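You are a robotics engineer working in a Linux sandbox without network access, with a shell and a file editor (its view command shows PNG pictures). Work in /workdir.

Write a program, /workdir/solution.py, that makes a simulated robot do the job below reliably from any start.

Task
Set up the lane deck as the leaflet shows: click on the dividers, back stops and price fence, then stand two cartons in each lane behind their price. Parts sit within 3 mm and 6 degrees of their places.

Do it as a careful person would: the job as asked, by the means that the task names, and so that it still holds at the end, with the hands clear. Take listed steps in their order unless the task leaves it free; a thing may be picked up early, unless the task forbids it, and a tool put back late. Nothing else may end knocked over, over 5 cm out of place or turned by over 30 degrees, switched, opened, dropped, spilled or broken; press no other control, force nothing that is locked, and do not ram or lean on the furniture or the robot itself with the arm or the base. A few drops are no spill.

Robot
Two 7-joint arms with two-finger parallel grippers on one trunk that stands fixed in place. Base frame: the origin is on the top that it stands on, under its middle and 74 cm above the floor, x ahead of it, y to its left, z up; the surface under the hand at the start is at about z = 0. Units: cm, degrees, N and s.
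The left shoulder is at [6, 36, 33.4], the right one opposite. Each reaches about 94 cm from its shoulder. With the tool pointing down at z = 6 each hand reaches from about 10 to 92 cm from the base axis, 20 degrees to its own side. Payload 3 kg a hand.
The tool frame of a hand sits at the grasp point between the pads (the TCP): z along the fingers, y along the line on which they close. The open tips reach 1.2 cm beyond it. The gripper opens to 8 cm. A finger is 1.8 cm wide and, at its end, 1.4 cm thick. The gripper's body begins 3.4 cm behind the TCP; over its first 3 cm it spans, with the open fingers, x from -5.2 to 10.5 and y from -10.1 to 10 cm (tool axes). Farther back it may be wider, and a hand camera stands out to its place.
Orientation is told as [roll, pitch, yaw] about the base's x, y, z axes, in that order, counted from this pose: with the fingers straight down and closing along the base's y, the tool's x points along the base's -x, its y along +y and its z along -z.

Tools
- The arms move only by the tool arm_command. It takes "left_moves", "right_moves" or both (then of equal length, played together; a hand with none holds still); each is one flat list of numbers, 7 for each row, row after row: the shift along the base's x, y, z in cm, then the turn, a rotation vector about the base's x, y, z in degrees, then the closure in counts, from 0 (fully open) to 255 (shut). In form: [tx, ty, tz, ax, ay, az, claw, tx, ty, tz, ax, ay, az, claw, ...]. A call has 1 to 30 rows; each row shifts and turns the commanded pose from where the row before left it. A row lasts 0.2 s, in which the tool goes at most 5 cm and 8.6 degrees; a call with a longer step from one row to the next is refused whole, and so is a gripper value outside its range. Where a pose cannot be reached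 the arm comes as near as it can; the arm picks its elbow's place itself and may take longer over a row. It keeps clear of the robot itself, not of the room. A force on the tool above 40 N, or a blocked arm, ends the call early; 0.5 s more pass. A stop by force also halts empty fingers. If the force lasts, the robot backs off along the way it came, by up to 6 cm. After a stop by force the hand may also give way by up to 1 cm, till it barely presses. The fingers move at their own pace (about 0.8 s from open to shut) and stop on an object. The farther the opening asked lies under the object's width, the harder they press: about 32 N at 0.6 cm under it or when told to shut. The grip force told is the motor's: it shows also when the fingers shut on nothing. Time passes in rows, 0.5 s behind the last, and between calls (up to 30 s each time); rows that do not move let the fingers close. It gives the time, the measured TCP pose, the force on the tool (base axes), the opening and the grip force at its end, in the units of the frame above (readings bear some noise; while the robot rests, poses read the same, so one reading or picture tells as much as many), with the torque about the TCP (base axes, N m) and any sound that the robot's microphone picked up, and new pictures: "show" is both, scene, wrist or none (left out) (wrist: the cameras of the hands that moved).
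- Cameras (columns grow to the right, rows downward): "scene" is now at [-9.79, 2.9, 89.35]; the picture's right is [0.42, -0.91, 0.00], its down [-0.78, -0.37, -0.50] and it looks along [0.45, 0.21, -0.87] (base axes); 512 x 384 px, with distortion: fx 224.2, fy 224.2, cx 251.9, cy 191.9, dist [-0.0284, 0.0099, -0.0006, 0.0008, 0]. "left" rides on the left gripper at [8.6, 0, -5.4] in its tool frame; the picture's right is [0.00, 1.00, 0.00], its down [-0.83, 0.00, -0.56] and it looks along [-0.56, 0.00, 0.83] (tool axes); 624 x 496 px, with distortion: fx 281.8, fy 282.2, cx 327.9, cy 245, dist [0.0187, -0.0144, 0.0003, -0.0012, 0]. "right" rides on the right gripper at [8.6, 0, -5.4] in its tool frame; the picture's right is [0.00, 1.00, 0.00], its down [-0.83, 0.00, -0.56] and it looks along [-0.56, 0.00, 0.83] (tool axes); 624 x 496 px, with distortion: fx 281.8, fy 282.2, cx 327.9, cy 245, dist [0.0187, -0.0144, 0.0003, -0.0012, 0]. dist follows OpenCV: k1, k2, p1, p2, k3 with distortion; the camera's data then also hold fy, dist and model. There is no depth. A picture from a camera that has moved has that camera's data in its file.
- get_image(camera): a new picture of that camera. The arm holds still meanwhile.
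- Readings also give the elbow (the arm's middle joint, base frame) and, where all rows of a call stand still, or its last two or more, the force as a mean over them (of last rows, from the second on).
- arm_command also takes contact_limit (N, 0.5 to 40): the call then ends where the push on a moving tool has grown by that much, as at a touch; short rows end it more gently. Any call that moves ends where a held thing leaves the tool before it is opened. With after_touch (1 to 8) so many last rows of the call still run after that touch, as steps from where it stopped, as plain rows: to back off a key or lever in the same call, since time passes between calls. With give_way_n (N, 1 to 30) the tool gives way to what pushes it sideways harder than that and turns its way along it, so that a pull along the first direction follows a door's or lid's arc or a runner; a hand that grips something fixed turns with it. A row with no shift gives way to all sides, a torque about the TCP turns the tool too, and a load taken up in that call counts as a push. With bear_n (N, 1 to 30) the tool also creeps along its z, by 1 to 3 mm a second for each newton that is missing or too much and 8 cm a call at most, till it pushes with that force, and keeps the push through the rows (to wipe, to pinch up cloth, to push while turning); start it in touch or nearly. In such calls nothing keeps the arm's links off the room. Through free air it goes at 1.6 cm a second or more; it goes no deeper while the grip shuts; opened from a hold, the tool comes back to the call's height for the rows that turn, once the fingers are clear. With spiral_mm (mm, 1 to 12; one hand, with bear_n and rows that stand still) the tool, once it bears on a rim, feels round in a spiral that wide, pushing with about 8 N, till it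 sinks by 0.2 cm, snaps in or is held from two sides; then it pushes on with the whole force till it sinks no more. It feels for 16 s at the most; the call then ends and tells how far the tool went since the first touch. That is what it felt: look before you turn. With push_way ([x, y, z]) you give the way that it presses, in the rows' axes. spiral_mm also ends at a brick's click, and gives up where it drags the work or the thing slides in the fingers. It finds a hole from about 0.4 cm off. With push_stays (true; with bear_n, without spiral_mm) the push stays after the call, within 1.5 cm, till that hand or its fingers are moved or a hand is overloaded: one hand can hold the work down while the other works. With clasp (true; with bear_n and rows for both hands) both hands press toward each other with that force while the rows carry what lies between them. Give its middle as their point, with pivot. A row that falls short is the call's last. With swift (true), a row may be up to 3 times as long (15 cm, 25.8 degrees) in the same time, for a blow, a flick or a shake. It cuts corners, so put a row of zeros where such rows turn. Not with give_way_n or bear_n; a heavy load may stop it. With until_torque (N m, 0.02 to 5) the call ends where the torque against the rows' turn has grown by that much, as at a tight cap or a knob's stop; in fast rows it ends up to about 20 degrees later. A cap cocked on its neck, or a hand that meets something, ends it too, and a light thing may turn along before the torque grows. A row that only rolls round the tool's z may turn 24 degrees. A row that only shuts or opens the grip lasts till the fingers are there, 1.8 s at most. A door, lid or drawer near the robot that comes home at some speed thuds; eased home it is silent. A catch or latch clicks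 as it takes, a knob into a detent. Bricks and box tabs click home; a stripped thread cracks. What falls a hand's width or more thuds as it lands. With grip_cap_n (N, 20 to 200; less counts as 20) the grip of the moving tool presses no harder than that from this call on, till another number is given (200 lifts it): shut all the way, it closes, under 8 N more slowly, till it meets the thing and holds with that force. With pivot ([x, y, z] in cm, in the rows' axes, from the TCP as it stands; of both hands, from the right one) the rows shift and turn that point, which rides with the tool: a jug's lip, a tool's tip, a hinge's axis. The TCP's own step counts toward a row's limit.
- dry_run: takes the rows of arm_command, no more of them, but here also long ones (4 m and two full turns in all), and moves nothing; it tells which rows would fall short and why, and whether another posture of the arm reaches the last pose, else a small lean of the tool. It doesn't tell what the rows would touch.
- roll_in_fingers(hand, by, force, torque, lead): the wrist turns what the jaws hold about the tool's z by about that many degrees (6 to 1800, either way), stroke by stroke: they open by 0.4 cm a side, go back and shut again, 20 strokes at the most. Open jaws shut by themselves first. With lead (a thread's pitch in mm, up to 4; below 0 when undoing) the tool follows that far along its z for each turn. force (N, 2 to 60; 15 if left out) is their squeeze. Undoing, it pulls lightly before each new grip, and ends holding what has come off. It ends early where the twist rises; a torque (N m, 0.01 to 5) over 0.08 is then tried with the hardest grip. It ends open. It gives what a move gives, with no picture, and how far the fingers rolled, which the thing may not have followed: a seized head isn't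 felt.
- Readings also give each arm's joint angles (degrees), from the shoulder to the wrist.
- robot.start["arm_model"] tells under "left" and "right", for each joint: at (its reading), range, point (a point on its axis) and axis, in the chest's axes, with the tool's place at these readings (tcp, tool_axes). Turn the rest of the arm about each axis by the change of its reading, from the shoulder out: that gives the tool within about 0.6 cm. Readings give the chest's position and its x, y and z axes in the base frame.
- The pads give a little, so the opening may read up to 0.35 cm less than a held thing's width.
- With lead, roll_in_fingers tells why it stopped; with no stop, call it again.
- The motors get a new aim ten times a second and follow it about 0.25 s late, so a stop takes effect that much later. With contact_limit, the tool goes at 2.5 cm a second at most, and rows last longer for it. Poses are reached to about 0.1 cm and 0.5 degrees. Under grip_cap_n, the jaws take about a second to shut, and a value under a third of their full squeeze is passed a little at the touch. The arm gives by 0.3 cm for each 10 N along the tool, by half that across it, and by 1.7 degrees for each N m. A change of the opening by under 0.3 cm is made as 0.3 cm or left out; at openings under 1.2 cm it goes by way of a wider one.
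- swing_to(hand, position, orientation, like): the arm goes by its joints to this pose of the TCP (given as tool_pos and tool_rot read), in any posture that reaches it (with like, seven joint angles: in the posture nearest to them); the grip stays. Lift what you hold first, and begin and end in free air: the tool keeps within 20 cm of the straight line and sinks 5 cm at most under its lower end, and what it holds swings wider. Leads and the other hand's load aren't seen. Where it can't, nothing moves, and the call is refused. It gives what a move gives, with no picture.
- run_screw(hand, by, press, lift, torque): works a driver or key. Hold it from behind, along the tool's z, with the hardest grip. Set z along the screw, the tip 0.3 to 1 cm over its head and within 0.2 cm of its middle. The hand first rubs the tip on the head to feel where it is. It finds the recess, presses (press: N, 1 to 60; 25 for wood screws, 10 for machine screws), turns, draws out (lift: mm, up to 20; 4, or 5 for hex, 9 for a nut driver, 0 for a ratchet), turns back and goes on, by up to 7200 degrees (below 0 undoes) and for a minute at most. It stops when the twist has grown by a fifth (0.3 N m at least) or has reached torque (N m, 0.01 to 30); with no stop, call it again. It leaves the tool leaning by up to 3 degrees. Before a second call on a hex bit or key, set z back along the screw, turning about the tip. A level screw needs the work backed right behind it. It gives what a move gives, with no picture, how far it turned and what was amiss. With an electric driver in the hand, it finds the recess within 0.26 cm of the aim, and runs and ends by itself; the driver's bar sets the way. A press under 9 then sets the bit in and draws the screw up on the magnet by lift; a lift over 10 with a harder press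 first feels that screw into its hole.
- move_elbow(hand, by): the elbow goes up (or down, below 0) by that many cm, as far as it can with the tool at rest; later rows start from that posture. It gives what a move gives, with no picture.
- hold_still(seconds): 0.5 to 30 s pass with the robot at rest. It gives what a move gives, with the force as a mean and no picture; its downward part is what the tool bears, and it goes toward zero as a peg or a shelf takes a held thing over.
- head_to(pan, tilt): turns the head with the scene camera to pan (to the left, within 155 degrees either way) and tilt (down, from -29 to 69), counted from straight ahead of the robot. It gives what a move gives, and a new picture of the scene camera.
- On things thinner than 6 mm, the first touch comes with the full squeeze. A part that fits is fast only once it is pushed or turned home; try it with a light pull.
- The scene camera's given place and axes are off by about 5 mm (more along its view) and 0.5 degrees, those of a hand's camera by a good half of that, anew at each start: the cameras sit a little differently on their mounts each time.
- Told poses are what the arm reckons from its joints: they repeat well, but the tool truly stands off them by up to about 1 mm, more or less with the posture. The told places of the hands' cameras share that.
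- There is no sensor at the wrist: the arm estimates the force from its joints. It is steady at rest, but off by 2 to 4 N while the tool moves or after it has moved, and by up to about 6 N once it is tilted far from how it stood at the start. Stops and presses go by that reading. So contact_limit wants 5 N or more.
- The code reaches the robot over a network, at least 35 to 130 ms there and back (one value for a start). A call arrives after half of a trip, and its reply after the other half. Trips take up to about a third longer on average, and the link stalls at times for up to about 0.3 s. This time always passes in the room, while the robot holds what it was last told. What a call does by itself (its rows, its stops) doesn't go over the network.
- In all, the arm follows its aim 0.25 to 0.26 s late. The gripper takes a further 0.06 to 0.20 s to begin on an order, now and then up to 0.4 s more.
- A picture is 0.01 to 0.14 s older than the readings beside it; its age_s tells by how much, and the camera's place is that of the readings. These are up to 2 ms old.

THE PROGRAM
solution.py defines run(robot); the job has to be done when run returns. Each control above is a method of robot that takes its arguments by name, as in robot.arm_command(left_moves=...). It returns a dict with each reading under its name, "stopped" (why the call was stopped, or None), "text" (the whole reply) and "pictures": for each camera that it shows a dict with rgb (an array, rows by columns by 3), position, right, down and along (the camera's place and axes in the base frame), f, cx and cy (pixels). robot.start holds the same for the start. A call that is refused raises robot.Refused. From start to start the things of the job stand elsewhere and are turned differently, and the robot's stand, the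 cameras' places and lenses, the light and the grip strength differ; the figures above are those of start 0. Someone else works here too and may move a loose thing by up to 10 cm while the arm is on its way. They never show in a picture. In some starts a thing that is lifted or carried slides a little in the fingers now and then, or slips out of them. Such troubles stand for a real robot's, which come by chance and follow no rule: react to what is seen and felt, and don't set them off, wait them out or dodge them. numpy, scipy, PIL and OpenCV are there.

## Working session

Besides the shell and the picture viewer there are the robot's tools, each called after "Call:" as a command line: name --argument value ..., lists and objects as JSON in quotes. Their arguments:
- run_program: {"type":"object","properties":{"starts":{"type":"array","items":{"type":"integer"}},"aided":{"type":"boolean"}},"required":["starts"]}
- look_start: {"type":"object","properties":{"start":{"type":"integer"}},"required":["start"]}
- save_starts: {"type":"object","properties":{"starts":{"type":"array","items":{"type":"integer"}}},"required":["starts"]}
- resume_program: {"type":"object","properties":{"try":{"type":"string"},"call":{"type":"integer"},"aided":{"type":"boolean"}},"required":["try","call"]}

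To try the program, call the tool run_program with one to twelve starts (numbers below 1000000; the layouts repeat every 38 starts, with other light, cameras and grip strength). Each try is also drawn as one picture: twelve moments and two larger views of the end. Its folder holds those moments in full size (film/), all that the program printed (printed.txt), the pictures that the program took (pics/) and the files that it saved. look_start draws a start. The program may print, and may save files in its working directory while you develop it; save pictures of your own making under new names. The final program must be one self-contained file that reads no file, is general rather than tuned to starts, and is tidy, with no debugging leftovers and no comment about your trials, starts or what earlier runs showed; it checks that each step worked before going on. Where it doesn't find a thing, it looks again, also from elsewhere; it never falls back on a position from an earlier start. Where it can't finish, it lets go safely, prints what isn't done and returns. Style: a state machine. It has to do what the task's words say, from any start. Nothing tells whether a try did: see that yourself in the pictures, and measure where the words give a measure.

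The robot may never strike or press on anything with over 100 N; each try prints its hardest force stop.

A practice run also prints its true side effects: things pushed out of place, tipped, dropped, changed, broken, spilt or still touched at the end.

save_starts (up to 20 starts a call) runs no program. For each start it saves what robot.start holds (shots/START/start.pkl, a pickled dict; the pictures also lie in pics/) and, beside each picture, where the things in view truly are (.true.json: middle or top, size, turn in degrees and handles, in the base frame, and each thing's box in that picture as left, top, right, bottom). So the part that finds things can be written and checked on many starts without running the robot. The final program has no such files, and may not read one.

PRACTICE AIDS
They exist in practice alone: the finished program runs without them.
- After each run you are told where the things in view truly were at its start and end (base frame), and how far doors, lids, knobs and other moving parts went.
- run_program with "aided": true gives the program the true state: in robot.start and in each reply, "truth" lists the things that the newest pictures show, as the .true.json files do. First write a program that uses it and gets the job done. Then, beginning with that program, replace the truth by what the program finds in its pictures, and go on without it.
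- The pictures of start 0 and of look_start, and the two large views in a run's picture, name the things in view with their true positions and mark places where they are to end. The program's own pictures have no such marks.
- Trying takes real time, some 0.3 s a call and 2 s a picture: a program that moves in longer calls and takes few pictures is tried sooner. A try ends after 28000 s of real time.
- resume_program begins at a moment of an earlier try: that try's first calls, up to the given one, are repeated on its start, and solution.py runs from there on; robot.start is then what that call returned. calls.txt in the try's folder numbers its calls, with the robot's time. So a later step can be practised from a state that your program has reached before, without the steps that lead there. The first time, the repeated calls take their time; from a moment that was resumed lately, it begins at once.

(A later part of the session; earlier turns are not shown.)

```bash
cd /workdir && cat src/c_sight.py
```

```text
# ---------------------------------------------------------------------------------------- seeing the parts

RED, PURPLE, TEAL, ORANGE, PALE, DARK, YELLOW, GROUND, DECK_BLUE = range(9)
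# How each colour shows beside the table's: its share, and the means, spreads and correlations of its three tones.
PAINTS = [
    (RED, 0.42, (-0.77, -0.748, -0.429), (0.32, 0.448, 0.245), (0.69, 0.62, 0.94)),
    (RED, 0.18, (-0.27, -0.617, -0.587), (0.33, 0.391, 0.278), (0.89, 0.85, 0.98)),
    (PURPLE, 0.36, (-0.46, 0.346, -0.423), (0.42, 0.106, 0.174), (-0.10, 0.58, -0.78)),
    (PURPLE, 0.14, (-0.66, 0.543, -0.724), (0.35, 0.099, 0.174), (0.08, -0.25, -0.78)),
    (PURPLE, 0.11, (-0.38, 0.121, -0.102), (0.24, 0.058, 0.075), (0.11, -0.12, -0.59)),
    (TEAL, 0.43, (-0.77, 0.733, 0.257), (0.35, 0.400, 0.159), (-0.38, -0.43, 0.96)),
    (TEAL, 0.17, (-0.18, 1.120, 0.363), (0.25, 0.444, 0.200), (-0.77, -0.78, 0.98)),
    (ORANGE, 0.41, (-0.63, -1.389, 0.116), (0.34, 0.388, 0.126), (0.40, 0.25, -0.69)),
    (ORANGE, 0.19, (-0.19, -0.246, -0.052), (0.44, 0.278, 0.035), (0.11, -0.63, -0.21)),
    (PALE, 1.41, (-0.02, 0.169, -0.029), (0.20, 0.037, 0.013), (0.03, -0.40, -0.42)),
    (PALE, 0.09, (-0.57, 0.176, -0.014), (0.30, 0.080, 0.020), (-0.24, -0.36, -0.08)),
    (PALE, 1.00, (0.00, 0.207, -0.034), (0.23, 0.025, 0.012), (-0.25, -0.52, -0.19)),
    (PALE, 0.30, (-0.53, 0.238, -0.014), (0.23, 0.045, 0.016), (-0.28, -0.41, -0.02)),
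    (DARK, 0.58, (-1.67, 0.061, 0.010), (0.38, 0.066, 0.024), (-0.23, 0.03, -0.45)),
    (DARK, 0.29, (-1.31, 0.261, -0.030), (0.38, 0.057, 0.020), (0.03, -0.10, -0.38)),
    (DARK, 0.13, (-2.13, 0.175, -0.008), (0.39, 0.120, 0.048), (0.22, -0.06, -0.18)),
    (YELLOW, 0.40, (-0.39, -1.442, 0.746), (0.29, 0.592, 0.291), (0.55, -0.54, -0.98)),
    (GROUND, 2.79, (0.02, 0.013, -0.007), (0.16, 0.025, 0.012), (0.42, -0.39, -0.50)),
    (GROUND, 0.18, (-0.54, -0.052, 0.018), (0.26, 0.041, 0.019), (0.35, -0.50, -0.46)),
    (GROUND, 0.03, (-0.96, -0.065, 0.011), (0.43, 0.097, 0.025), (0.33, -0.44, -0.19)),
    (DECK_BLUE, 1.25, (-0.38, 0.455, -0.015), (0.16, 0.083, 0.021), (-0.74, -0.69, 0.78)),
    (DECK_BLUE, 0.90, (-0.88, 0.558, -0.010), (0.26, 0.068, 0.019), (-0.07, -0.15, 0.38)),
    (DECK_BLUE, 0.20, (0.00, 0.300, -0.040), (0.22, 0.050, 0.018), (-0.85, -0.60, 0.50)),
    (DECK_BLUE, 0.25, (-1.20, 0.340, 0.008), (0.30, 0.186, 0.028), (0.28, -0.19, -0.59))]
ON_TABLE = np.array([1.0, 1.0, 0.002, 0.02, 0.02, 10.0])
ANYHOW = np.array([1.0, 1.0, 1.0, 15.0, 15.0, 15.0])
# The stages of a fit: how far from an edge its match may lie, and whether plain edges count, not only colour classes.
COARSE, FINE = ((0.6, False), (0.4, False), (0.25, False)), ((0.15, True), (0.1, True), (0.1, True))


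def ramp(values, none, full):
    return np.clip((values - none) / (full - none), 0, 1)


def table_colour(views, deck):
    """The colour that the table has for one camera, taken round the deck."""
    points = moved(deck, grid(np.r_[-16:-10, 9:18], np.arange(-20, 20), [0]).reshape(-1, 3))
    return np.median(np.concatenate([sample(view.rgb, pixels)[sample(view.free, pixels) > 0.9]
                                     for view in views for pixels in [view.project(points)]]), axis=0)


def tones(image):
    """Lightness, blue against red, and green against both."""
    red, green, blue = cv2.split(np.log(image))
    return cv2.merge([np.log(image.mean(-1)), blue - red, green - (red + blue) / 2])


def classify(view, table, deck):
    """Gives the view its maps of the tones, relative to the table, and of the colour classes."""
    relative = np.float32(view.rgb / table)
    view.tones, smooth = tones(blur(relative, 0.6) + 0.15), tones(blur(relative, 0.8) + 0.04)
    odds = np.zeros((9, *view.free.shape), np.float32)
    for colour, share, mean, spread, (a, b, c) in PAINTS:
        whiten = inverse(np.linalg.cholesky(np.array([[1, a, b], [a, 1, c], [b, c, 1]]) * np.outer(spread, spread)))
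        distance = cv2.transform(cv2.transform(smooth, np.c_[whiten, -whiten @ mean]) ** 2, np.ones((1, 3)))
        odds[colour] += share * np.linalg.det(whiten) * np.exp(-np.minimum(distance, 80) / 2)
    on_deck = np.zeros_like(view.free)
    view.fill(on_deck, moved(deck @ DECK_BOX, CUBE), 1)
    odds[GROUND] = odds[GROUND] * (1 - 0.95 * cv2.erode(on_deck, np.ones((7, 7))))
    odds[GROUND] += odds[DECK_BLUE] * (0.05 + 0.95 * cv2.dilate(on_deck, np.ones((7, 7))))
    classes = odds[:DECK_BLUE] / (odds[:DECK_BLUE].sum(0) + 0.003) * ramp(np.float32(view.rgb.max(-1)), 254, 248)
    # Print on a carton counts as the colour round it. Blur widens strong colours by a pixel, and narrows dark ones.
    classes[:PALE] = [cv2.erode(cv2.dilate(blur(one, 0.7), np.ones((5, 5))), np.ones((7, 7))) for one in classes[:PALE]]
    classes[PALE:] *= 1 - classes[:PALE].max(0)
    dark = cv2.dilate(classes[DARK], np.ones((3, 3))) * (1 - classes[:PALE].max(0))
    classes[PALE:] *= np.minimum(1, (1 - dark) / (1.001 - classes[DARK]))
    classes[DARK] = dark
    view.classes = cv2.merge(list(np.uint8(255 * classes.clip(0, 1))))


class Kind:
    """What parts of one sort look like and how they may lie."""

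    def __init__(self, name, shape, colour, tips, reversible, count):
        self.name, self.shape, self.colour, self.reversible, self.count = name, shape, colour, reversible, count
        self.rests = [self.resting(spin(*tip)) for tip in [(0, 0, 0), *tips]]
        self.paint = np.full(len(shape.faces), colour)
        self.rounding = 0.055 if colour < PALE else 0.03 if colour == DARK else 0.0
        self.own = np.float32(np.arange(8) == colour)
        if colour < PALE:
            self.own[PALE] = 0.6
        if colour == YELLOW:
            self.own[:PALE] = 0.6
            _, y, z = shape.faces[:, 0].T
            for lane, middle in enumerate(LANE_Y):
                self.paint[(shape.faces[:, 1, 0] < -0.9) & (np.abs(y - middle) < 3.3) & (np.abs(z - 1.7) < 1.2)] = lane
        self.shows = np.float32(self.own > 0)

    def resting(self, tip):
        """The pose, with this turn, in which the part lies on the level 0 with its middle over the origin."""
        return shift(*-moved(tip, self.shape.middle)[:2], -moved(tip, self.shape.corners)[:, 2].min()) @ tip

    def twins(self, frame):
        """The poses that look and serve the same as this one."""
        return [frame, frame @ spin(z=180)] if self.reversible else [frame]

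    def laid_down(self, frame):
        """The pose at rest on the table that is nearest to this one."""
        rests = [twin for rest in self.rests for twin in self.twins(rest)]
        rest = max(rests, key=lambda rest: rest[2, :3] @ frame[2, :3])
        turn = frame[:3, :3] @ rest[:3, :3].T
        yaw = math.degrees(math.atan2(turn[1, 0] - turn[0, 1], turn[0, 0] + turn[1, 1]))
        return shift(*moved(frame, self.shape.middle)[:2]) @ spin(z=yaw) @ rest


DIVIDER = Kind('divider', DIVIDER_SHAPE, PALE, [(102, 0, 0)], True, 5)
STOP = Kind('back stop', STOP_SHAPE, DARK, [(0, -90, 0), (90, 0, 0), (-90, 0, 0), (0, 115, 0)], False, 4)
FENCE = Kind('price fence', FENCE_SHAPE, YELLOW, [(0, -90, 0), (0, 117, 0)], False, 1)
CARTONS = [Kind(f'{name} carton', shape, lane, [(0, 90, 0), (90, 0, 0), (180, 0, 0)], True, 2)
           for lane, ((name, _, _), shape) in enumerate(zip(LANES, CARTON_SHAPES))]
KINDS = [*CARTONS, STOP, FENCE, DIVIDER]
LEAFLET = Kind('leaflet', Shape(prism([(0, 0), (19.3, 0), (9.65, 26.5)], 21)), PALE, [], False, 1)
LEAFLET.shape.boxes = np.array([spin(y=20) @ box(-0.35, 9, -21.6, 21.6, -3, 28.8), box(9, 20, -21.6, 21.6, 0, 27)])
LEAFLET.shows[:] = 1
DECK = Kind('deck', Shape(moved(DECK_BOX, CUBE)), GROUND, [], False, 1)
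ARM_FOOT = Kind("arm's foot", Shape(block(-16, 8.3, 9, 14)), PALE, [], False, 2)
ARM_FOOT.shape.boxes = np.array([box(-15.5, 4.5, -9.5, 9.5, 0, 4), box(-15, 7.2, -5.5, 5.5, 0, 14),
                                 box(-15, 5, -7.5, 7.5, 0, 14), box(-6, 6, -6, 6, 0, 70)])
HEAD_POLE = Kind("head's pole", Shape(block(-6, 6, 6, 2), block(-3.5, 3.5, 3.5, 85)), DARK, [], False, 1)


class Thing:
    """One part, with its pose and, once it has been put there, its place."""

    def __init__(self, kind, frame):
        self.kind, self.frame, self.place, self.sure = kind, frame, None, True

    @property
    def middle(self):
        return moved(self.frame, self.kind.shape.middle)

    @property
    def boxes(self):
        return self.frame @ self.kind.shape.boxes

    @property
    def lowest(self):
        return moved(self.frame, self.kind.shape.corners)[:, 2].min()

    @property
    def upright(self):
        return self.frame[2, 2] > 0.9995

    def is_at(self, frame, distance, angle):
        return any(np.less(apart(twin, frame), (distance, angle)).all() for twin in self.kind.twins(self.frame))

    def overlaps(self, others, share=0.04):
        """Whether more than this share of the thing would lie inside one of the others."""
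        inner = moved(self.frame, self.kind.shape.faces[:, 0] - 0.12 * self.kind.shape.faces[:, 1])
        return any((other.kind.shape.depth(moved(inverse(other.frame), inner)) > 0.25 * (other.kind is DECK)).mean() > share
                   for other in others if np.linalg.norm(self.middle - other.middle) < self.kind.shape.radius + other.kind.shape.radius)


def in_sight(view, points, things):
    """Which of the points the view shows, hidden by neither the hand nor the things."""
    seen = sample(view.free, view.project(points)) > 0.9
    rays = points - view.eye
    for thing in things:
        offset = thing.middle - view.eye
        near = seen & (np.linalg.norm(np.cross(unit(rays), offset), axis=1) < thing.kind.shape.radius)
        if near.any():
            seen[near] = thing.kind.shape.hit(thing.frame, view.eye, rays[near]) > 0.998
    return seen


def visible_edges(thing, view, others):
    """Points on the thing's edges that the view shows, the normals there, and which border on another colour."""
    edges = thing.kind.shape.edges @ thing.frame[:3, :3].T
    edges[:, 0] += thing.frame[:3, 3]
    facing = ((view.eye - edges[:, :1]) * edges[:, 2:]).sum(-1) > 0
    keep = facing.any(1)
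    keep[keep] = in_sight(view, edges[keep, 0], [thing, *others])
    points, along, first, second = edges[keep].transpose(1, 0, 2)
    pixels = view.project(points)
    normals = unit(view.project(points + 0.05 * along) - pixels)[:, ::-1] * (1, -1)
    normals *= np.where(((view.project(points + 0.05 * (first + second)) - pixels) * normals).sum(1) < 0, -1, 1)[:, None]
    outline = np.isinf(thing.kind.shape.hit(thing.frame, view.eye, view.rays(pixels + 1.2 * normals))) & ~facing[keep].all(1)
    alike = [other for other in others if other.kind.colour == thing.kind.colour]
    outline[outline] = in_sight(view, view.eye + 200 * view.rays(pixels + 4 * normals)[outline], alike)
    return points - thing.kind.rounding * (first + second), normals, outline


def match_edges(thing, view, others, reach, fine):
    """Looks across each edge for the change of colour class or, if fine, of colour."""
    points, normals, outline = visible_edges(thing, view, others)
    if not fine:
        points, normals = points[outline], normals[outline]
    pixels = view.project(points)
    span = max(2.0, reach * view.focal[0] / np.linalg.norm(thing.middle - view.eye))
    offsets = np.arange(-math.ceil(span) - 2, math.ceil(span) + 2.1, 0.5)
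    across = pixels[:, None] + offsets[:, None] * normals[:, None]
    if fine:
        sideways = 1.2 * normals[:, None, ::-1] * (1, -1)
        tones = sum(sample(view.tones, across + side * sideways) for side in (-1, 0, 1)) / 3
        change = np.linalg.norm(tones[:, 2:] - tones[:, :-2], axis=-1) / 0.05
    else:
        own = view.colours(across) @ thing.kind.own
        change = (own[:, :-2] - own[:, 2:]) / 0.2
    change *= sample(view.free, across[:, 1:-1]) > 0.9
    before, peak, after = change[:, :-2], change[:, 1:-1], change[:, 2:]
    offsets = offsets[2:-2]
    liked = np.sqrt(np.maximum(peak, 0)) * ((peak > before) & (peak >= after)) * np.exp(-(offsets / span) ** 2)
    at = np.arange(len(points)), liked.argmax(1)
    exact = offsets[at[1]] + 0.25 * (after - before)[at] / np.maximum((2 * peak - before - after)[at], 1e-6)
    weights = ramp(peak[at], 0.3, 1.5) * (liked[at] > 0)
    return points, normals, np.clip(exact, -span - 1, span + 1), weights, span


def align(things, views, others, spread, basis, stages):
    """The move that brings the things' edges onto those in the views; spread is its freedom in the basis' axes."""
    step, offset = np.zeros(6), np.eye(4)
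    for reach, fine in stages if views else ():
        fitted, rows = [Thing(thing.kind, offset @ thing.frame) for thing in things], []
        for view, thing in itertools.product(views, fitted):
            rest = others + [other for other in fitted if other is not thing]
            points, normals, misses, weights, span = match_edges(thing, view, rest, reach, fine)
            local = moved(inverse(basis), points)
            slopes = [((view.project(moved(basis @ nudge(small), local)) - view.project(points)) * normals).sum(1) * 100
                      for small in np.eye(6) / 100]
            rows.append((np.transpose(slopes), misses, weights, np.full(len(misses), 0.6 if fine else span / 3)))
        slopes, misses, weights, scales = map(np.concatenate, zip(*rows))
        change = np.zeros(6)
        for loosened in (3, 2, 1, 1):
            trust = weights / (1 + ((misses - slopes @ change) / scales / loosened) ** 2) / (3 * scales) ** 2
            change = np.linalg.solve(slopes.T * trust @ slopes + np.diag(spread ** -2),
                                     slopes.T * trust @ misses - step / spread ** 2)
        step += change
        offset = basis @ nudge(step) @ inverse(basis)
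    return offset


def refine(thing, views, others, spread=ON_TABLE, basis=None, stages=COARSE + FINE):
    """The thing moved so that its edges fall on those in the views."""
    basis = shift(*thing.middle) if basis is None else basis
    return Thing(thing.kind, align([thing], views, others, spread, basis, stages) @ thing.frame)


def agreement(thing, views, others):
    """How well the views bear the thing out (1 at best), and how much of it they show (1: a whole view)."""
    kind, total, shown = thing.kind, 0.0, 0.0
    points, normals = moved(thing.frame, kind.shape.faces[:, 0]), kind.shape.faces[:, 1] @ thing.frame[:3, :3].T
    for view in views:
        area = (unit(view.eye - points) * normals).sum(1)
        seen = area > 0
        seen[seen] = in_sight(view, points[seen], [thing, *others])
        if seen.sum() < 10:
            continue
        classes = view.colours(view.project(points[seen]))
        colour = classes[np.arange(len(classes)), kind.paint[seen]] + classes[:, PALE] * (0.6 if kind.colour != PALE and kind.colour != DARK else 0)
        inside = np.average(np.minimum(colour, 1) - classes[:, GROUND], weights=area[seen])
        rim, outward, outline = visible_edges(thing, view, others)
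< truncated lines 259-301 >
...ers, stages=COARSE[1:] + FINE) for ahead in (0, 0.45, -0.45)]
    scores = [likeness(fit, views, others) for fit in fits]
    return max(scores) > 0.9 and fits[np.argmax(scores)].is_at(frame, 0.36, 5)


def render(view, things):
    """For each pixel, the depth at which it meets one of the things, and the colours that it may then have."""
    depth, expected = np.full(view.free.shape, 999, np.float32), np.zeros((*view.free.shape, 8), np.float32)
    for thing in things:
        outline = np.zeros_like(depth)
        view.fill(outline, moved(thing.frame, thing.kind.shape.corners), 1)
        rows, columns = np.nonzero(outline)
        hits = thing.kind.shape.hit(thing.frame, view.eye, view.rays(np.c_[columns, rows]))
        nearer = hits < depth[rows, columns]
        depth[rows[nearer], columns[nearer]], expected[rows[nearer], columns[nearer]] = hits[nearer], thing.kind.shows
    expected[..., GROUND] = 1
    return cv2.erode(depth, np.ones((3, 3))), cv2.dilate(expected, np.ones((5, 5)))


class Volume:
    """For each cell over a piece of the table, the colours that the views give it: new ones, and those of what is behind."""

    CELL, HEIGHT = 0.4, 12

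    def __init__(self, views, deck, low, high, known):
        self.frame = deck @ shift(*low, self.CELL / 2)
        counts = np.int32(np.r_[np.subtract(high, low), self.HEIGHT] / self.CELL)
        self.new, self.behind = np.zeros((2, *counts, 8), np.uint16)
        for view in views:
            depth, expected = render(view, known)
            maps = [np.uint8(view.classes * view.free[..., None] * share) for share in (1 - expected, expected)]
            for layer in range(counts[2]):
                cells = moved(self.frame, grid(*map(np.arange, counts[:2]), [layer])[:, :, 0] * self.CELL)
                pixels = view.project(cells)
                pixels[(cells - view.eye) @ view.frame[:3, 2] > sample(depth, pixels)] = -9
                for total, colours in zip((self.new, self.behind), maps):
                    total[:, :, layer] += sample(colours, pixels)

    def filled(self, kind, colours):
        """How well each cell fits a part of the kind: 1 where all views give it these colours, down to -2."""
        against = np.einsum('...c,c', self.behind, 1 - kind.shows, dtype=np.float32)
        return (np.einsum('...c,c', self.new, colours, dtype=np.float32) - 2 * against) / (self.new.sum(-1, np.float32) + against + 128)


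class Search:
    """Finds the parts of one kind, beyond the known things, in a volume."""

    def __init__(self, kind, volume, views, known):
        self.kind, self.volume, self.views, self.known = kind, volume, views, known
        self.cells = np.argwhere(volume.filled(kind, np.float32(np.arange(8) == kind.colour)) > 0.2)
        self.pad = math.ceil((kind.shape.radius + 1) / volume.CELL) + 4
        self.fill = np.pad(volume.filled(kind, kind.own), ((self.pad,) * 2, (self.pad,) * 2, (1, 12)))
        self.fill[..., 0] = -1
        self.strides = np.array(self.fill.strides) // self.fill.itemsize
        faces = kind.shape.faces[np.linspace(0, len(kind.shape.faces) - 1, 70).astype(int)]
        self.probes = np.array([faces[:, 0] + depth * faces[:, 1] for depth in (-0.12, 0.9)]).reshape(-1, 3)

    def indices(self, frames):
        """Where in the flattened volume the probes fall, for poses in the volume's frame."""
        cells = np.round((self.probes @ frames[..., :3, :3].swapaxes(-1, -2) + frames[..., None, :3, 3]) / self.volume.CELL)
        return np.clip(np.int32(cells) + (self.pad, self.pad, 1), 0, np.subtract(self.fill.shape, 1)) @ self.strides

    def score(self, indices):
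        """How well a pose fills cells of the part's colour and leaves those round it free."""
        inner, outer = np.split(self.fill.ravel()[indices], 2, axis=-1)
        return inner.mean(-1) - 0.8 * np.maximum(outer, 0).mean(-1)

    def rest_poses(self, level):
        """The best poses at rest on a level, as (score, pose in the volume's frame)."""
        columns = np.zeros(self.volume.new.shape[:2], np.uint8)
        columns[tuple(self.cells[:, :2].T)] = 1
        columns, found = np.argwhere(cv2.dilate(columns, np.ones((7, 7)))), []
        for rest in self.kind.rests[:3 if self.kind in CARTONS else None]:
            half_turn = self.kind in CARTONS or self.kind.reversible and rest[2, 2] > 0.5
            for yaw in np.arange(0, 180 if half_turn else 360, min(10, 28 / self.kind.shape.radius)):
                frame = shift(z=level - self.volume.CELL / 2) @ spin(z=yaw) @ rest
                scores = self.score((columns @ self.strides[:2])[:, None] + self.indices(frame))
                for _ in range(self.kind.count + 1):
                    at = scores.argmax()
                    found.append((scores[at], shift(*columns[at] * self.volume.CELL) @ frame))
                    scores[np.abs(columns - columns[at]).max(1) < 5] = -9
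        return sorted(found, key=lambda guess: -guess[0])

    def drop_clouds(self):
        """Empties the tall columns of cells that only look pale because the room behind them is."""
        clouds = cv2.dilate(self.fill[..., -19:-12].min(-1), np.ones((7, 7))) > 0.4
        kept = ~clouds[tuple(self.cells[:, :2].T + self.pad)]
        if self.kind.colour == PALE and kept.any():
            self.fill[clouds], self.cells = np.minimum(self.fill[clouds], 0), self.cells[kept]

    def tumbled_poses(self):
        """The best poses at any tilt, reached by small steps from level and from random ones."""
        random, shape = np.random.default_rng(0), self.kind.shape
        frames = np.tile(np.eye(4), (6000, 1, 1))
        frames[:, :3, :3] = Rotation.from_quat(random.normal(size=(len(frames), 4))).as_matrix()
        frames[:, :3, 3] = random.choice(self.cells, len(frames)) * self.volume.CELL - frames[:, :3, :3] @ shape.middle
        frames = np.array([*frames[np.argsort(-self.score(self.indices(frames)))[:120]],
                           *(frame for level in (0, 1.4, 3, 5.4) for _, frame in self.rest_poses(level)[:20])])
        squares = shape.faces[:, 0].var(0)
        for stride in np.geomspace(1, 0.15, 14):
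            steps = np.tile(np.eye(4), (len(frames), 20, 1, 1))
            turns = random.normal(size=(len(frames) * 19, 3)) * 0.6 * stride / np.sqrt(squares.sum() - squares)
            steps[:, 1:, :3, :3] = Rotation.from_rotvec(turns).as_matrix().reshape(-1, 19, 3, 3)
            steps[:, 1:, :3, 3] = random.normal(size=(len(frames), 19, 3)) * 0.6 * stride
            tried = (frames @ shift(*shape.middle))[:, None] @ steps @ shift(*-shape.middle)
            scores = self.score(self.indices(tried))
            frames = tried[np.arange(len(frames)), scores.argmax(1)]
        return sorted(zip(scores.max(1), frames), key=lambda guess: -guess[0])

    def fits(self, poses, count, spread):
        """So many different ones of the poses fitted to the views, as (agreement, thing)."""
        guesses = []
        for score, frame in poses:
            guess = Thing(self.kind, self.volume.frame @ frame)
            if score < 0.05 or len(guesses) == count:
                break
            if not any(guess.is_at(frame, 1.5, 25) for other in guesses for frame in (other.frame, upended(other).frame)) \
                    and not guess.overlaps(self.known, 0.2):
                guesses.append(guess)
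        return [self.fit(guess, spread) for guess in guesses]

    def fit(self, guess, spread):
        """The guess fitted to the views, and its score; pale and dark parts need edges, as the room has their colours too."""
        near = best_views(guess, self.views)
        guess = refine(guess, near, self.known, spread)
        score, shown = agreement(guess, near, self.known)
        if self.kind.colour in (PALE, DARK) and score > 0.4:
            score *= ramp(edges_met(guess, near, self.known), 0.12, 0.42)
        return score * min(1.0, shown / 0.6), guess

    def best(self, fits, wanted, least):
        """The best of the fits that leave room for each other."""
        found = []
        for score, guess in sorted(fits, key=lambda fit: -fit[0]):
            if len(found) < wanted and score > least and not guess.overlaps(self.known + found):
                guess.sure = score > 0.7
                found.append(guess)
        for thing in found:
            thing.frame = right_way_up(thing, self.views, self.known + [other for other in found if other is not thing]).frame
        return found

    def find(self, wanted, likely=()):
        """Up to so many parts: in likely poses, at rest on the table or, failing that, anyhow."""
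        if not len(self.cells):
            return []
        level = self.fits(self.rest_poses(0), 4 * wanted + 6, ON_TABLE)
        level += [self.fit(Thing(self.kind, frame), ON_TABLE) for frame in likely]
        sure = self.best(level, wanted, 0.8)
        if len(sure) == wanted:
            return sure
        tilted = [self.fit(guess, ANYHOW) for score, guess in level if score > 0.4]
        self.drop_clouds()
        tilted += self.fits(self.tumbled_poses(), 4 * wanted + 10, ANYHOW)
        propped = []
        for score, guess in tilted:
            laid = self.kind.laid_down(guess.frame)
            if guess.is_at(laid, 0.4, 8) and not any(other.is_at(laid, 0.4, 4) for _, other in level):
                level.append(self.fit(Thing(self.kind, laid), ON_TABLE))
            if guess.lowest > -0.35 and not guess.is_at(laid, 0.3, 4):
                propped.append((score - (0.06 if self.supported(guess) else 0.35), guess))
        return self.best(level + propped, wanted, 0.45)

    def supported(self, thing):
        bearers = [other.boxes for other in self.known if other.kind not in (ARM_FOOT, HEAD_POLE)]
        return thing.lowest < 0.3 or clearance([thing.boxes], np.concatenate(bearers))[0] < 0.3


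def upended(thing):
    """A carton with its ends exchanged; any other part as it is."""
    middle = shift(*thing.kind.shape.middle)
    return Thing(thing.kind, thing.frame @ middle @ spin(x=180) @ inverse(middle)) if thing.kind in CARTONS else thing


def right_way_up(thing, views, others):
    """The thing, or the same upended if the bar codes, which lie low on a carton's narrow sides, say so."""
    if thing.kind not in CARTONS:
        return thing
    thing = max(thing, upended(thing), key=lambda one: one.frame[2, 2])
    votes = 0.0
    for view, side in itertools.product(views, (1, -1)):
        patches = grid((-0.8, 0, 0.8), [side * (CARTON_WIDTH / 2 + 0.01)], np.array((0.3, 0.5, 1.5, 1.7)) * thing.kind.shape.middle[2])
        points = moved(thing.frame, patches.reshape(-1, 3))
        facing = side * unit(view.eye - points.mean(0)) @ thing.frame[:3, 1]
        if facing > 0.25 and in_sight(view, points, others).all():
            chroma = np.linalg.norm(sample(view.tones, view.project(points))[:, 1:] - (0.08, 0), axis=1).reshape(3, 2, 2).mean((0, 2))
            votes += facing * (chroma[1] - chroma[0]) / chroma.sum()
    return upended(thing) if votes < -0.3 * thing.frame[2, 2] else thing


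def find_leaflet(views, deck):
    """The pose of the middle of the leaflet's front foot: a pale strip with bare table before and beside it."""
    cell = 0.5
    points = grid(np.arange(10, 42, cell), np.arange(-46, 46, cell), [0])[:, :, 0]
    ground = [sample(view.classes[..., GROUND] * view.free / 255, view.project(moved(deck, points))) for view in views]
    covered = 1 - np.sort(ground, axis=0)[-2]
    patch = grid(np.arange(-9, 9.1, cell), np.arange(-26, 26.1, cell), [0])[:, :, 0]
    best, found = 0.5, None
    for yaw in range(-20, 21):
        x, y, _ = moved(spin(z=-yaw), patch).transpose(2, 0, 1)
        strip, around = (x > 0) & (np.abs(y) < 21), (np.abs(x) < 2.5) & (np.abs(y) < 23.5)
        weights = (strip & around) / (strip & around).sum() - (~strip & around) / (~strip & around).sum()
        match = cv2.matchTemplate(covered, np.float32(weights), cv2.TM_CCORR)
        at = np.unravel_index(match.argmax(), match.shape)
        if match[at] > best:
            best, found = match[at], deck @ shift(*points[at[0] + len(x) // 2, at[1] + x.shape[1] // 2]) @ spin(z=yaw)
    return found


def find_clutter(views, deck, things):
    """Boxes over what stands to the right of the parts: the room through which no view shows the table."""
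    xs, ys = np.arange(-28, 40, 4), np.arange(-46, -70, -1)
    points = moved(deck, grid(np.arange(-30, 38), ys, [7])[:, :, 0])
    ground, seen = np.zeros((2,) + points.shape[:2], bool)
    for view in views:
        shown = in_sight(view, points.reshape(-1, 3), things).reshape(seen.shape)
        ground |= shown & (view.colours(view.project(points))[..., GROUND] > 0.6)
        seen |= shown
    filled = cv2.erode(np.uint8(seen & ~ground), np.ones((2, 2))).reshape(len(xs), 4, -1).any(1)
    filled[:, -1] = True
    return [deck @ box(x - 2, x + 2, -130, ys[row.argmax()] + 1, 0, 28 if x > 12 else 20) for x, row in zip(xs, filled)]


def deck_offset(view, fixed, others):
    """The small move that brings the deck and the parts clicked on it to where this view shows them."""
    spread = np.array([0.15, 0.15, 0.05, 0.1, 0.1, 0.2])
    return align(fixed, [view], others, spread, shift(*view.eye), ((0.25, True), *FINE))


def in_hand(thing, views, others, tool, tool_at_lift):
    """The held thing where the views show it, or None: it may have sunk between the pads, and swung if it hangs to a side."""
    downs = [unit(tool[:3, :3] @ (-one[2, :3] * (1, 0, 1) + 0.01 * Z)) for one in (tool_at_lift, tool)]
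    basis = pose(tool[:3, 3], np.array([np.cross(tool[:3, 1], downs[1]), tool[:3, 1], downs[1]]).T)
    lever = max(abs(np.cross(thing.middle - tool[:3, 3], down) @ tool[:3, 1]) for down in downs)

    def guess(slide, swing=0):
        return Thing(thing.kind, shift(*slide) @ basis @ spin(y=swing) @ inverse(basis) @ thing.frame)

    def fitted(start, sink, swing, stages):
        seen = refine(start, views, others, np.array([0.15, 0.1, sink, 0.2, swing, 0.3]), basis, stages)
        distance, angle = apart(inverse(thing.frame) @ basis, inverse(seen.frame) @ basis)
        shown = min(1, agreement(seen, views, others)[1] / 0.25)
        return shown * likeness(seen, views, others) - 0.12 * min(1, distance / 0.6) - 0.15 * min(1, angle / 8), seen

    slides = [sunk * down for down in downs[int(downs[0] @ downs[1] > 0.95):] for sunk in (0.4, 0.8, 1.2, 1.6)]
    fits = [fitted(guess(slide), 0.1 if slide.any() else 0.03, 0.2, stages)
            for slide in [0 * Z, *slides] for stages in (FINE, COARSE + FINE)]
    if lever > 0.7:
        swung = [guess(slide, side * swing) for slide in [0 * Z, *slides] for side in (1, -1)
                 for swing in (3, 6, 10, 15, 21, 28, 36, 45, 55, 66, 78, 90)]
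        swung.sort(key=lambda one: -agreement(one, views, others)[0])
        fits += [fitted(one, 0.2, 4, COARSE + FINE) for one in swung[:10]]
    worth, seen = max(fits, key=lambda fit: fit[0])
    return seen if worth > 1.05 else None
```

```bash
cd /workdir && sed -n 255,305p src/c_sight.py; sed -n 742,882p runs/031_start35/notes.txt | grep -v "agree update \(div\|back\|price\)" | cut -c1-230
```

```text
        classes = view.colours(view.project(points[seen]))
        colour = classes[np.arange(len(classes)), kind.paint[seen]] + classes[:, PALE] * (0.6 if kind.colour != PALE and kind.colour != DARK else 0)
        inside = np.average(np.minimum(colour, 1) - classes[:, GROUND], weights=area[seen])
        rim, outward, outline = visible_edges(thing, view, others)
        pixels, outward = view.project(rim[outline]), 2 * outward[outline]
        drop = (view.colours(pixels - outward) - view.colours(pixels + outward)) @ kind.own
        share = area[seen].sum() / area[area > 0].sum()
        total += share * (inside + (ramp(drop, 0.1, 0.5).mean() if len(drop) else 0)) / 2
        shown += share
    return total / max(shown, 1e-6), shown


def edges_met(thing, views, others):
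    """The share of the thing's edges that lie on edges in the views."""
    matches = [match_edges(thing, view, others, 0, True) for view in views]
    return np.concatenate([[0], *(weights * np.exp(-offsets ** 2) for _, _, offsets, weights, _ in matches)]).mean()


def likeness(thing, views, others):
    """How well the colours and the edges in the views suit the thing (2 at best)."""
    return agreement(thing, views, others)[0] + edges_met(thing, views, others)


def best_views(thing, views, count=5):
    """The nearest views that have the thing in them."""
    corners = moved(thing.frame, thing.kind.shape.corners)
    worth = [sample(view.free, view.project(corners)).mean() ** 2 / np.linalg.norm(view.eye - thing.middle) for view in views]
    return [views[at] for at in np.argsort(worth)[::-1][:count] if worth[at] > 0]


def relocate(thing, views, others):
    """The thing where the views bear it out best, at or a little beside its pose, and how well they do."""
    best, worth = thing, -np.inf
    for aside, ahead in ((0, 0), (0, 1.2), (0, -1.2), (1.2, 0), (-1.2, 0), (0, 2.4), (0, -2.4), (2.4, 0), (-2.4, 0)):
        way = unit(thing.frame[:3, np.abs(thing.frame[2, :3]).argmin()] * (1, 1, 0))
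        seen = refine(Thing(thing.kind, shift(*ahead * way + aside * np.cross(Z, way)) @ thing.frame), views, others)
        score = agreement(seen, views, others)[0]
        if score > worth + 0.04:
            best, worth = seen, score
        if worth > 0.88:
            break
    return best, worth


def stands_at(thing, frame, views, others):
    """Whether the views show the carton at this pose, and not a little before or behind it."""
    fits = [refine(Thing(thing.kind, frame @ shift(ahead)), views, others, stages=COARSE[1:] + FINE) for ahead in (0, 0.45, -0.45)]
    scores = [likeness(fit, views, others) for fit in fits]
    return max(scores) > 0.9 and fits[np.argmax(scores)].is_at(frame, 0.36, 5)


STATE stand 
  #448 arm_c right rows=1 t=781.6 [28.4, 24.84, 18.63] [-0.4, -14.9, -179.5] F [-1.1, 0.6, -2.3] w 5.33 e 56.7 q [77, 30, -12, 98, 23, 60, -127]
  #449 arm_c right rows=17 t=785.7 [28.39, 24.93, 10.49] [-0.4, -15.0, -179.9] F [0.0, 0.8, -1.4] w 5.33 e 53.49 q [76, 38, -10, 98, 26, 53, -130]
  #450 arm_c right rows=5 t=787.4 [28.51, 24.85, 9.39] [-0.3, -15.0, -180.0] F [-0.5, 0.1, 1.1] w 5.33 e 52.9 q [77, 39, -12, 98, 27, 52, -131]
STATE release 
  #451 arm_c right rows=1 t=788.4 [28.52, 24.85, 9.25] [-0.3, -15.0, -180.0] F [-0.5, 0.7, -1.4] w 6.23 e 52.81 q [77, 39, -12, 98, 27, 52, -131]
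  #452 arm_c right rows=4 t=789.9 [28.49, 24.82, 14.25] [-0.3, -15.0, -180.0] F [-1.0, 0.9, -3.4] w 6.23 e 55.1 q [77, 34, -12, 98, 25, 56, -129]
STATE choose 23
  PLAN Move right rose soap carton [ 42.76 -15.21   4.25] -> front rose soap carton [28.17 32.63  1.4 ] grip [0.  0.  8.6] 5.5 z [ 0.5   0.   -0.87] cost 7.0 cpu 1.9
STATE approach 
  #455 arm_c right rows=12 t=795.2 [42.7, -15.29, 13.69] [-0.3, -29.9, 168.3] F [-0.9, 0.2, -1.8] w 6.83 e 62.6 q [50, 13, -27, 134, 25, 63, -163]
  #456 picture 81 right
    TRUTH approach rose soap carton off(tool) [ 0.09 -0.04 -0.11] tilt 0 yaw -101.0 mine 78.1 
   agree approach rose soap carton [ 42.61 -15.12   4.25] 0.99 1.00 
  #457 arm_c right rows=3 t=797.0 [42.71, -15.01, 11.57] [-0.1, -29.9, 168.6] F [-1.8, 0.1, -2.1] w 6.83 e 61.71 q [53, 16, -29, 134, 28, 61, -165]
  #458 arm_c right rows=6 t=798.8 [42.54, -15.18, 8.64] [-0.1, -29.9, 168.7] F [-2.2, -0.1, -1.9] w 6.83 e 60.51 q [51, 20, -27, 134, 31, 58, -168]
STATE grip 
  #459 arm_c right rows=1 t=800.6 [42.54, -15.18, 8.64] [-0.1, -29.9, 168.6] F [-2.2, 0.1, -1.9] w 5.46 e 60.51 q [51, 20, -27, 134, 31, 58, -168]
STATE carry 
  #460 arm_c right rows=26 t=806.8 [28.03, 32.52, 19.71] [-0.5, -30.0, 179.8] F [-0.8, 0.2, -3.4] w 5.46 e 48.6 q [70, 48, -8, 67, 33, 81, -125]
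STATE aim 
  #461 picture 82 right
    TRUTH aim rose soap carton off(tool) [ 0.29  0.11 -0.14] tilt 1 yaw -90.0 mine 89.5 FAR
  AIM rose soap carton slide [ 0.    0.07 -0.03 -0.04  0.01  0.08] deck [ 0.01 -0.07  0.02  0.01  0.01  0.03]
STATE stand 
  #462 arm_c right rows=1 t=808.2 [28.14, 32.5, 19.67] [-0.5, -30.0, 179.8] F [-1.0, 0.4, -3.4] w 5.46 e 48.51 q [70, 48, -8, 67, 33, 81, -125]
  #463 arm_c right rows=17 t=812.2 [28.17, 32.5, 11.2] [-0.5, -30.1, 179.8] F [-0.2, 1.1, -2.6] w 5.46 e 45.09 q [70, 54, -8, 68, 35, 75, -129]
  #464 arm_c right rows=5 t=814.2 [28.1, 32.58, 10.09] [-0.5, -30.0, 179.8] F [-1.0, 1.1, -1.6] w 5.46 e 44.5 q [70, 56, -7, 67, 35, 74, -129] STOPPED stopped in row 5 (right hand): the force on the tool changed by as much as was 
    TEXT right joints allow a turn about the tool's z of: [250.0, -100.0] | stopped in row 5 (right hand): the force on the tool changed by as much as was asked; the commanded pose now lies on the row's line, as far along as the t
STATE release 
  #465 arm_c right rows=1 t=815.7 [28.1, 32.58, 10.09] [-0.5, -30.0, 179.8] F [-1.1, 1.1, -2.0] w 6.16 e 44.5 q [70, 56, -7, 67, 35, 74, -129]
  #466 arm_c right rows=4 t=817.1 [28.11, 32.52, 15.04] [-0.5, -30.0, 179.7] F [-1.4, 0.6, -2.3] w 6.16 e 46.9 q [70, 51, -7, 68, 34, 77, -127]
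STATE choose 24
STATE inspect 
  #468 arm_c right rows=30 t=824.3 [40.5, -51.9, 33.3] [-0.1, -10.9, 19.6] F [1.0, 0.9, -0.9] w 7.96 e 62.89 q [-1, -38, -25, 154, -10, 54, -37]
  #469 arm_c right rows=14 t=827.8 [12.06, -89.99, 39.33] [0.4, 0.0, -69.9] F [-0.1, -0.1, -1.8] w 7.96 e 65.3 q [-34, -4, -48, 113, -3, 70, -11]
  #470 swing right rows=0 t=830.0 [12.08, -89.97, 39.29] [0.2, -0.3, -69.7] F [-0.3, 0.2, -2.5] w 7.96 e 65.4 q [-78, -3, -5, 113, 0, 70, -14]
  #472 arm_c left rows=19 t=834.9 [36.8, 30.06, 22.44] [0.0, 24.9, -0.1] F [2.4, 0.3, -0.6] w 7.96 e 65.49 q [-23, -19, 32, 151, 13, 71, -2]
  #473 picture 83 left
  #475 arm_c left rows=3 t=836.8 [33.14, 21.13, 23.11] [0.3, 14.9, 0.1] F [2.5, 1.9, -0.6] w 7.96 e 63.49 q [-13, -33, 39, 158, 27, 66, 5]
  #476 picture 84 left
  #478 arm_c left rows=3 t=838.7 [36.88, 11.94, 22.5] [0.2, 25.0, 0.0] F [1.7, 0.2, -0.2] w 7.96 e 65.52 q [-16, -8, 48, 140, 20, 69, 20]
  #479 picture 85 left
   agree update rose soap carton [31.27 32.62  5.65] 0.70 2.36 at place
   agree update rose soap carton [28.17 32.63  5.65] 0.51 2.39 at place
   agree update air freshener carton [31.83 24.91  5.3 ] 0.59 2.75 at place
   agree update flush block carton [28.49 17.23  4.9 ] 0.70 2.91 at place
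   agree update flush block carton [32.39 17.21  4.9 ] 0.66 2.73 at place
   agree update moth ball carton [28.16  9.53  5.1 ] 0.56 2.66 at place
   agree update moth ball carton [31.46  9.52  5.1 ] 0.74 2.58 at place
   agree update air freshener carton [28.33 24.93  5.3 ] 0.52 2.91 at place
PRINT the front air freshener carton is off its place
STATE choose 25
  #481 arm_c left rows=25 t=847.4 [11.93, 90.15, 39.38] [0.0, -0.1, 70.1] F [1.1, 0.2, -0.5] w 7.96 e 65.4 q [-68, -3, -15, 113, -1, 70, -13]
  #482 swing left rows=0 t=848.6 [11.91, 90.19, 39.36] [0.1, -0.2, 70.0] F [1.0, 0.1, -0.3] w 7.96 e 65.4 q [-68, -3, -15, 113, -1, 70, -13]
  PLAN Move right air freshener carton [28.81 24.81  5.3 ] -> None [48.31 20.98  0.  ] grip [0.  0.  7.9] 5.5 z [ 0.  0. -1.] cost 11.4 cpu 1.0
STATE approach 
  #485 arm_c right rows=30 t=857.2 [25.11, -0.79, 28.52] [0.1, 0.0, 132.8] F [0.2, 0.4, -2.0] w 6.06 e 63.39 q [15, -31, 45, 148, 26, 58, -92]
  #486 arm_c right rows=13 t=860.5 [28.77, 24.82, 14.24] [0.2, 0.4, -179.8] F [-0.4, 0.1, -1.5] w 6.06 e 53.2 q [29, 42, 46, 102, -38, 52, -88]
  #487 move_ right rows=0 t=862.0 [28.76, 24.81, 14.25] [0.1, 0.3, -179.9] F [0.5, 0.0, -1.5] w 6.06 e 55.87 q [52, 32, 20, 104, -15, 46, -101]
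  #488 picture 86 right
    TRUTH approach air freshener carton off(tool) [-0.01  0.01 -0.  ] tilt 0 yaw -90.0 mine -89.7 
   agree approach air freshener carton [28.5  24.87  5.3 ] 0.81 0.42 
  #489 arm_c right rows=2 t=863.8 [28.57, 24.85, 12.3] [0.2, 0.3, 178.8] F [0.0, 0.7, -1.8] w 6.06 e 55.08 q [52, 34, 19, 104, -16, 44, -99]
  #490 arm_c right rows=7 t=865.9 [28.47, 24.83, 9.31] [0.2, 0.3, 178.8] F [-0.4, -0.3, -1.2] w 6.06 e 53.72 q [53, 38, 18, 104, -17, 41, -98]
STATE grip 
  #491 arm_c right rows=1 t=867.5 [28.46, 24.83, 9.32] [0.2, 0.3, 178.8] F [-0.5, -0.5, -1.1] w 5.32 e 53.72 q [53, 38, 18, 104, -17, 41, -98]
STATE carry 
  #492 arm_c right rows=19 t=872.0 [48.26, 20.96, 9.76] [0.3, 0.8, 179.3] F [0.0, 0.2, -2.4] w 5.32 e 49.7 q [41, 46, 16, 87, -16, 49, -117]
STATE aim 
  #493 picture 87 right
    TRUTH aim air freshener carton off(tool) [0.26 0.09 0.04] tilt 1 yaw -90.0 mine -90.5 
  AIM air freshener carton slide [-0.09  0.02  0.4  -0.08 -0.04  0.02] deck [-0.03 -0.    0.    0.    0.    0.  ]
STATE stand 
  #494 arm_c right rows=1 t=873.3 [48.25, 20.94, 9.76] [0.3, 0.8, 179.3] F [-0.2, 0.3, -2.2] w 5.32 e 49.7 q [41, 46, 16, 87, -16, 49, -117]
  #495 arm_c right rows=1 t=874.1 [48.26, 20.93, 9.51] [0.3, 0.8, 179.3] F [0.2, 0.8, -1.9] w 5.32 e 49.6 q [41, 46, 16, 87, -16, 49, -117]
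  #496 arm_c right rows=6 t=876.8 [48.21, 20.99, 7.95] [0.2, 0.9, 179.3] F [1.0, 1.3, 0.3] w 5.32 e 48.78 q [41, 48, 15, 87, -17, 47, -116]
STATE release 
  #497 arm_c right rows=1 t=878.1 [48.23, 21.0, 7.84] [0.3, 0.8, 179.3] F [0.5, 1.2, -1.7] w 6.12 e 48.7 q [41, 48, 15, 87, -17, 47, -116]
  #498 arm_c right rows=4 t=879.6 [48.15, 20.99, 12.83] [0.3, 0.8, 179.3] F [-0.2, 0.8, -2.1] w 6.12 e 51.22 q [41, 43, 15, 88, -14, 51, -118]
STATE choose 26
  #500 arm_c right rows=30 t=891.7 [35.79, -59.64, 34.61] [0.3, -0.2, 10.9] F [-1.2, 1.3, -1.8] w 8.0 e 64.39 q [-19, -32, -18, 146, -10, 65, -41]
  #501 arm_c right rows=11 t=894.6 [12.03, -90.02, 39.41] [-0.1, 0.5, -70.3] F [0.3, 0.9, -2.0] w 8.0 e 65.3 q [-43, -3, -39, 112, -3, 71, -12]
  #502 swing right rows=0 t=896.6 [12.03, -90.0, 39.38] [-0.3, 0.3, -70.1] F [0.0, -0.1, -1.4] w 8.0 e 65.4 q [-70, -3, -13, 113, -1, 70, -13]
  PLAN Move left rose soap carton [28.17 32.63  5.65] -> None [45.44 44.99  0.  ] grip [0.  0.  7.2] 5.5 z [ 0.5   0.   -0.87] cost 4.6 cpu 5.4
STATE approach 
  #505 arm_c left rows=19 t=901.5 [28.19, 32.6, 13.57] [0.0, 30.1, -0.3] F [3.4, 0.4, -1.1] w 6.76 e 65.79 q [-20, -16, 29, 167, 13, 59, -4]
  #506 picture 88 left
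    TRUTH approach rose soap carton off(tool) [-0.26 -0.03 -0.21] tilt 0 yaw -90.0 mine 89.7 FAR
PRINT rose soap carton: it is not where it was seen
STATE search_near 
  #508 arm_c left rows=5 t=903.9 [35.89, 32.62, 25.9] [-0.1, 29.9, -0.2] F [4.2, 0.3, -0.7] w 7.96 e 65.59 q [-22, -21, 27, 148, 9, 82, -4]
  #509 picture 89 left
  #511 arm_c left rows=12 t=907.4 [33.44, 26.11, 19.48] [20.1, -4.7, 73.5] F [3.0, 1.0, -0.8] w 7.96 e 62.8 q [-30, -32, 54, 159, 23, 65, 76]
  #512 move_ left rows=0 t=908.9 [33.43, 26.12, 19.46] [20.0, -4.6, 73.3] F [2.1, 0.0, -1.3] w 7.96 e 65.3 q [-7, -23, 30, 160, 8, 61, 88]
  #513 picture 90 left
  #515 arm_c left rows=7 t=911.5 [29.78, 25.74, 20.02] [19.9, 4.7, 26.6] F [3.0, 1.3, -0.4] w 7.96 e 64.39 q [6, -31, 25, 166, 4, 61, 48]
  #516 picture 91 left
  #518 arm_c left rows=22 t=917.5 [32.79, 39.57, 19.45] [-20.2, -4.5, -68.4] F [2.8, -0.7, 0.2] w 7.96 e 64.01 q [22, -30, -38, 164, -11, 61, -71]
  #519 picture 92 left
  #521 arm_c left rows=12 t=921.1 [35.35, 36.75, 19.43] [-0.2, -15.0, -150.2] F [2.3, 0.8, -0.4] w 7.96 e 62.28 q [41, -35, -51, 163, -23, 58, -136]
  #522 move_ left rows=0 t=922.6 [35.36, 36.75, 19.45] [-0.3, -15.0, -150.0] F [1.9, 0.2, -0.7] w 7.96 e 64.9 q [20, -27, -27, 164, -6, 54, -149]
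  #523 picture 93 left
   agree update rose soap carton [31.27 32.62  5.65] 0.62 4.21 at place
   agree update air freshener carton [31.83 24.91  5.3 ] 0.53 4.12 at place
   agree update flush block carton [28.49 17.23  4.9 ] 0.70 3.24 at place
   agree update flush block carton [32.39 17.21  4.9 ] 0.75 2.96 at place
   agree update moth ball carton [28.16  9.53  5.1 ] 0.71 1.53 at place
   agree update moth ball carton [31.46  9.52  5.1 ] 0.72 1.68 at place
   agree update air freshener carton [48.31 20.98  3.9 ] 0.74 1.55 
STATE choose 27
  PLAN Move left rose soap carton [28.52 32.63  5.65] -> None [48.38 32.98  0.  ] grip [0.  0.  8.3] 5.5 z [-0.5   0.   -0.87] cost 4.4 cpu 2.9
STATE approach 
  #526 arm_c left rows=30 t=939.2 [28.56, 32.61, 18.65] [0.2, 30.3, 1.2] F [3.7, 0.1, 0.1] w 6.76 e 65.1 q [-19, -26, 27, 164, 14, 71, -4]
  #527 arm_c left rows=2 t=940.3 [28.54, 32.67, 14.68] [0.2, 30.3, 1.2] F [3.9, 0.4, -0.5] w 6.76 e 65.69 q [-20, -18, 28, 166, 13, 62, -3]
  #528 picture 94 left
    TRUTH approach rose soap carton off(tool) [ 0.04 -0.03 -0.03] tilt 0 yaw -90.0 mine -88.8 
PRINT rose soap carton: it is not where it was seen
STATE search_near 
  #530 arm_c left rows=4 t=942.5 [36.25, 32.62, 25.81] [-0.1, 30.3, 0.0] F [3.6, -0.1, -1.2] w 7.96 e 65.6 q [-23, -20, 27, 147, 9, 82, -4]
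  #531 picture 95 left
```

```bash
cd /workdir && cat dev/logs.py && cat tmp/q29.py
```

```text
from dev.common import *
load_src(globals(),['a_geometry','b_deck','c_shapes','c_sight','d_arm'])
KK={k.name:k for k in [*KINDS,LEAFLET,DECK,ARM_FOOT,HEAD_POLE]}
TN={'lane divider':DIVIDER,'back stop':STOP,'price fence':FENCE,**{k.name:k for k in CARTONS}}
PAL=np.array([(255,0,0),(160,0,255),(0,200,200),(255,140,0),(255,255,255),(0,90,0),(255,255,0),(70,70,110)],np.float32)
def load(run):
    return L(glob.glob('/workdir/runs/%s/log.pkl'%run)[0])
def view_of(e,mount=None,table=None,deck=None):
    p=dict(e['pic']); p['rgb']=cv2.imdecode(p['rgb'],1)
    v=View(p,e['mount'] if mount is None else mount,e['tool']@hand_boxes(e['opening'])[:7] if e['name']!='scene' else ())
    t=e['table'] if table is None else table
    if t is not None: classify(v,t,e['deck'] if deck is None else deck)
    return v
def things_of(e): return [Thing(KK[n],f) for n,f,_ in e['things']]
def truth(e):
    t=e.get('truth') or []
    return t.get('things',[]) if isinstance(t,dict) else t
def draw(v,things,s=1,others=()):
    im=np.uint8(cv2.resize(v.rgb,None,fx=s,fy=s,interpolation=cv2.INTER_CUBIC).clip(0,255)).copy()
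    for t in things:
        p,n,o=visible_edges(t,v,[x for x in list(things)+list(others) if x is not t])
        for u,k in zip((v.project(p)+.5)*s-.5,o): cv2.circle(im,tuple(np.int32(np.round(u*16))),8,(0,255,0) if k else (255,0,255),-1,cv2.LINE_AA,4)
    return im
def cls(v): return v.classes@PAL/255
import sys,glob,os,re,collections
from dev.logs import *
np.set_printoptions(suppress=True,linewidth=220,precision=2)
rows=[]
for d in sorted(glob.glob('/workdir/runs/0[23][0-9]_start*')):
    if not os.path.exists(d+'/log.pkl') or d<'/workdir/runs/023': continue
    Lg=L(d+'/log.pkl'); N=open(d+'/notes.txt').read().split('\n'); pic=None
    dk=Lg[-1]['deck']; true=np.array([round(dk[0,3]-.4)+.4,round(dk[1,3])])
    for i,l in enumerate(N):
        m=re.search(r'picture (\d+)',l)
        if m: pic=int(m.group(1))
        m=re.match(r'  AIM (.*carton) slide \[(.*?)\] deck \[(.*?)\]',l)
        if not m: continue
        e=Lg[pic]; goal=e['move'][2]
        if goal[2,3]<1: continue
        nxt=[x for x in N[i+1:i+12] if x.startswith('STATE')]
        if len(nxt)<2 or 'release' not in nxt[1]: continue
        sl=np.array(m.group(2).split(),float); do=np.array(m.group(3).split(),float)
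        T=[o for x in Lg[pic+1:] for o in (x.get('truth') or []) if o['name']==m.group(1) and np.linalg.norm(np.array(o['centre'][:2])-goal[:2,3])<1]
        if not T: continue
        want=true+moved(inverse(dk),goal[:3,3])[:2]
        err=np.array(T[0]['centre'][:2])-want
        R=e['tool'][:3,:3]; s=(R@sl[:3])[:2]; closing=int(abs(R[1,1])>.7)
        rows.append((os.path.basename(d),m.group(1)[:4],closing,*err,*s,*do[:2],*(goal[:2,3]-want),(T[0]['yaw']+180)%180-90,pic))
A=np.array([r[2:12] for r in rows],float); print(len(A))
for ax in(0,1):
  for along in (1,0):
    k=(A[:,0]==ax)==along; err,s,do=A[k,1+ax],A[k,3+ax],A[k,5+ax]
    f=lambda x:'%.3f±%.3f max %.2f'%(x.mean(),x.std(),np.abs(x).max())
    print('xy'[ax],'closing axis' if along else 'across',k.sum(),'| full',f(err),'| deck only',f(err+s),'| none',f(err+s-do),'| slide only',f(err-do),'| half',f(err+(s-do)/2),'| s',f(s),'do',f(do))
for r in rows:
    if max(abs(r[3]),abs(r[4]))>.16 or abs(r[11])>1: print(r[:3],np.array(r[3:12]),r[12])
```

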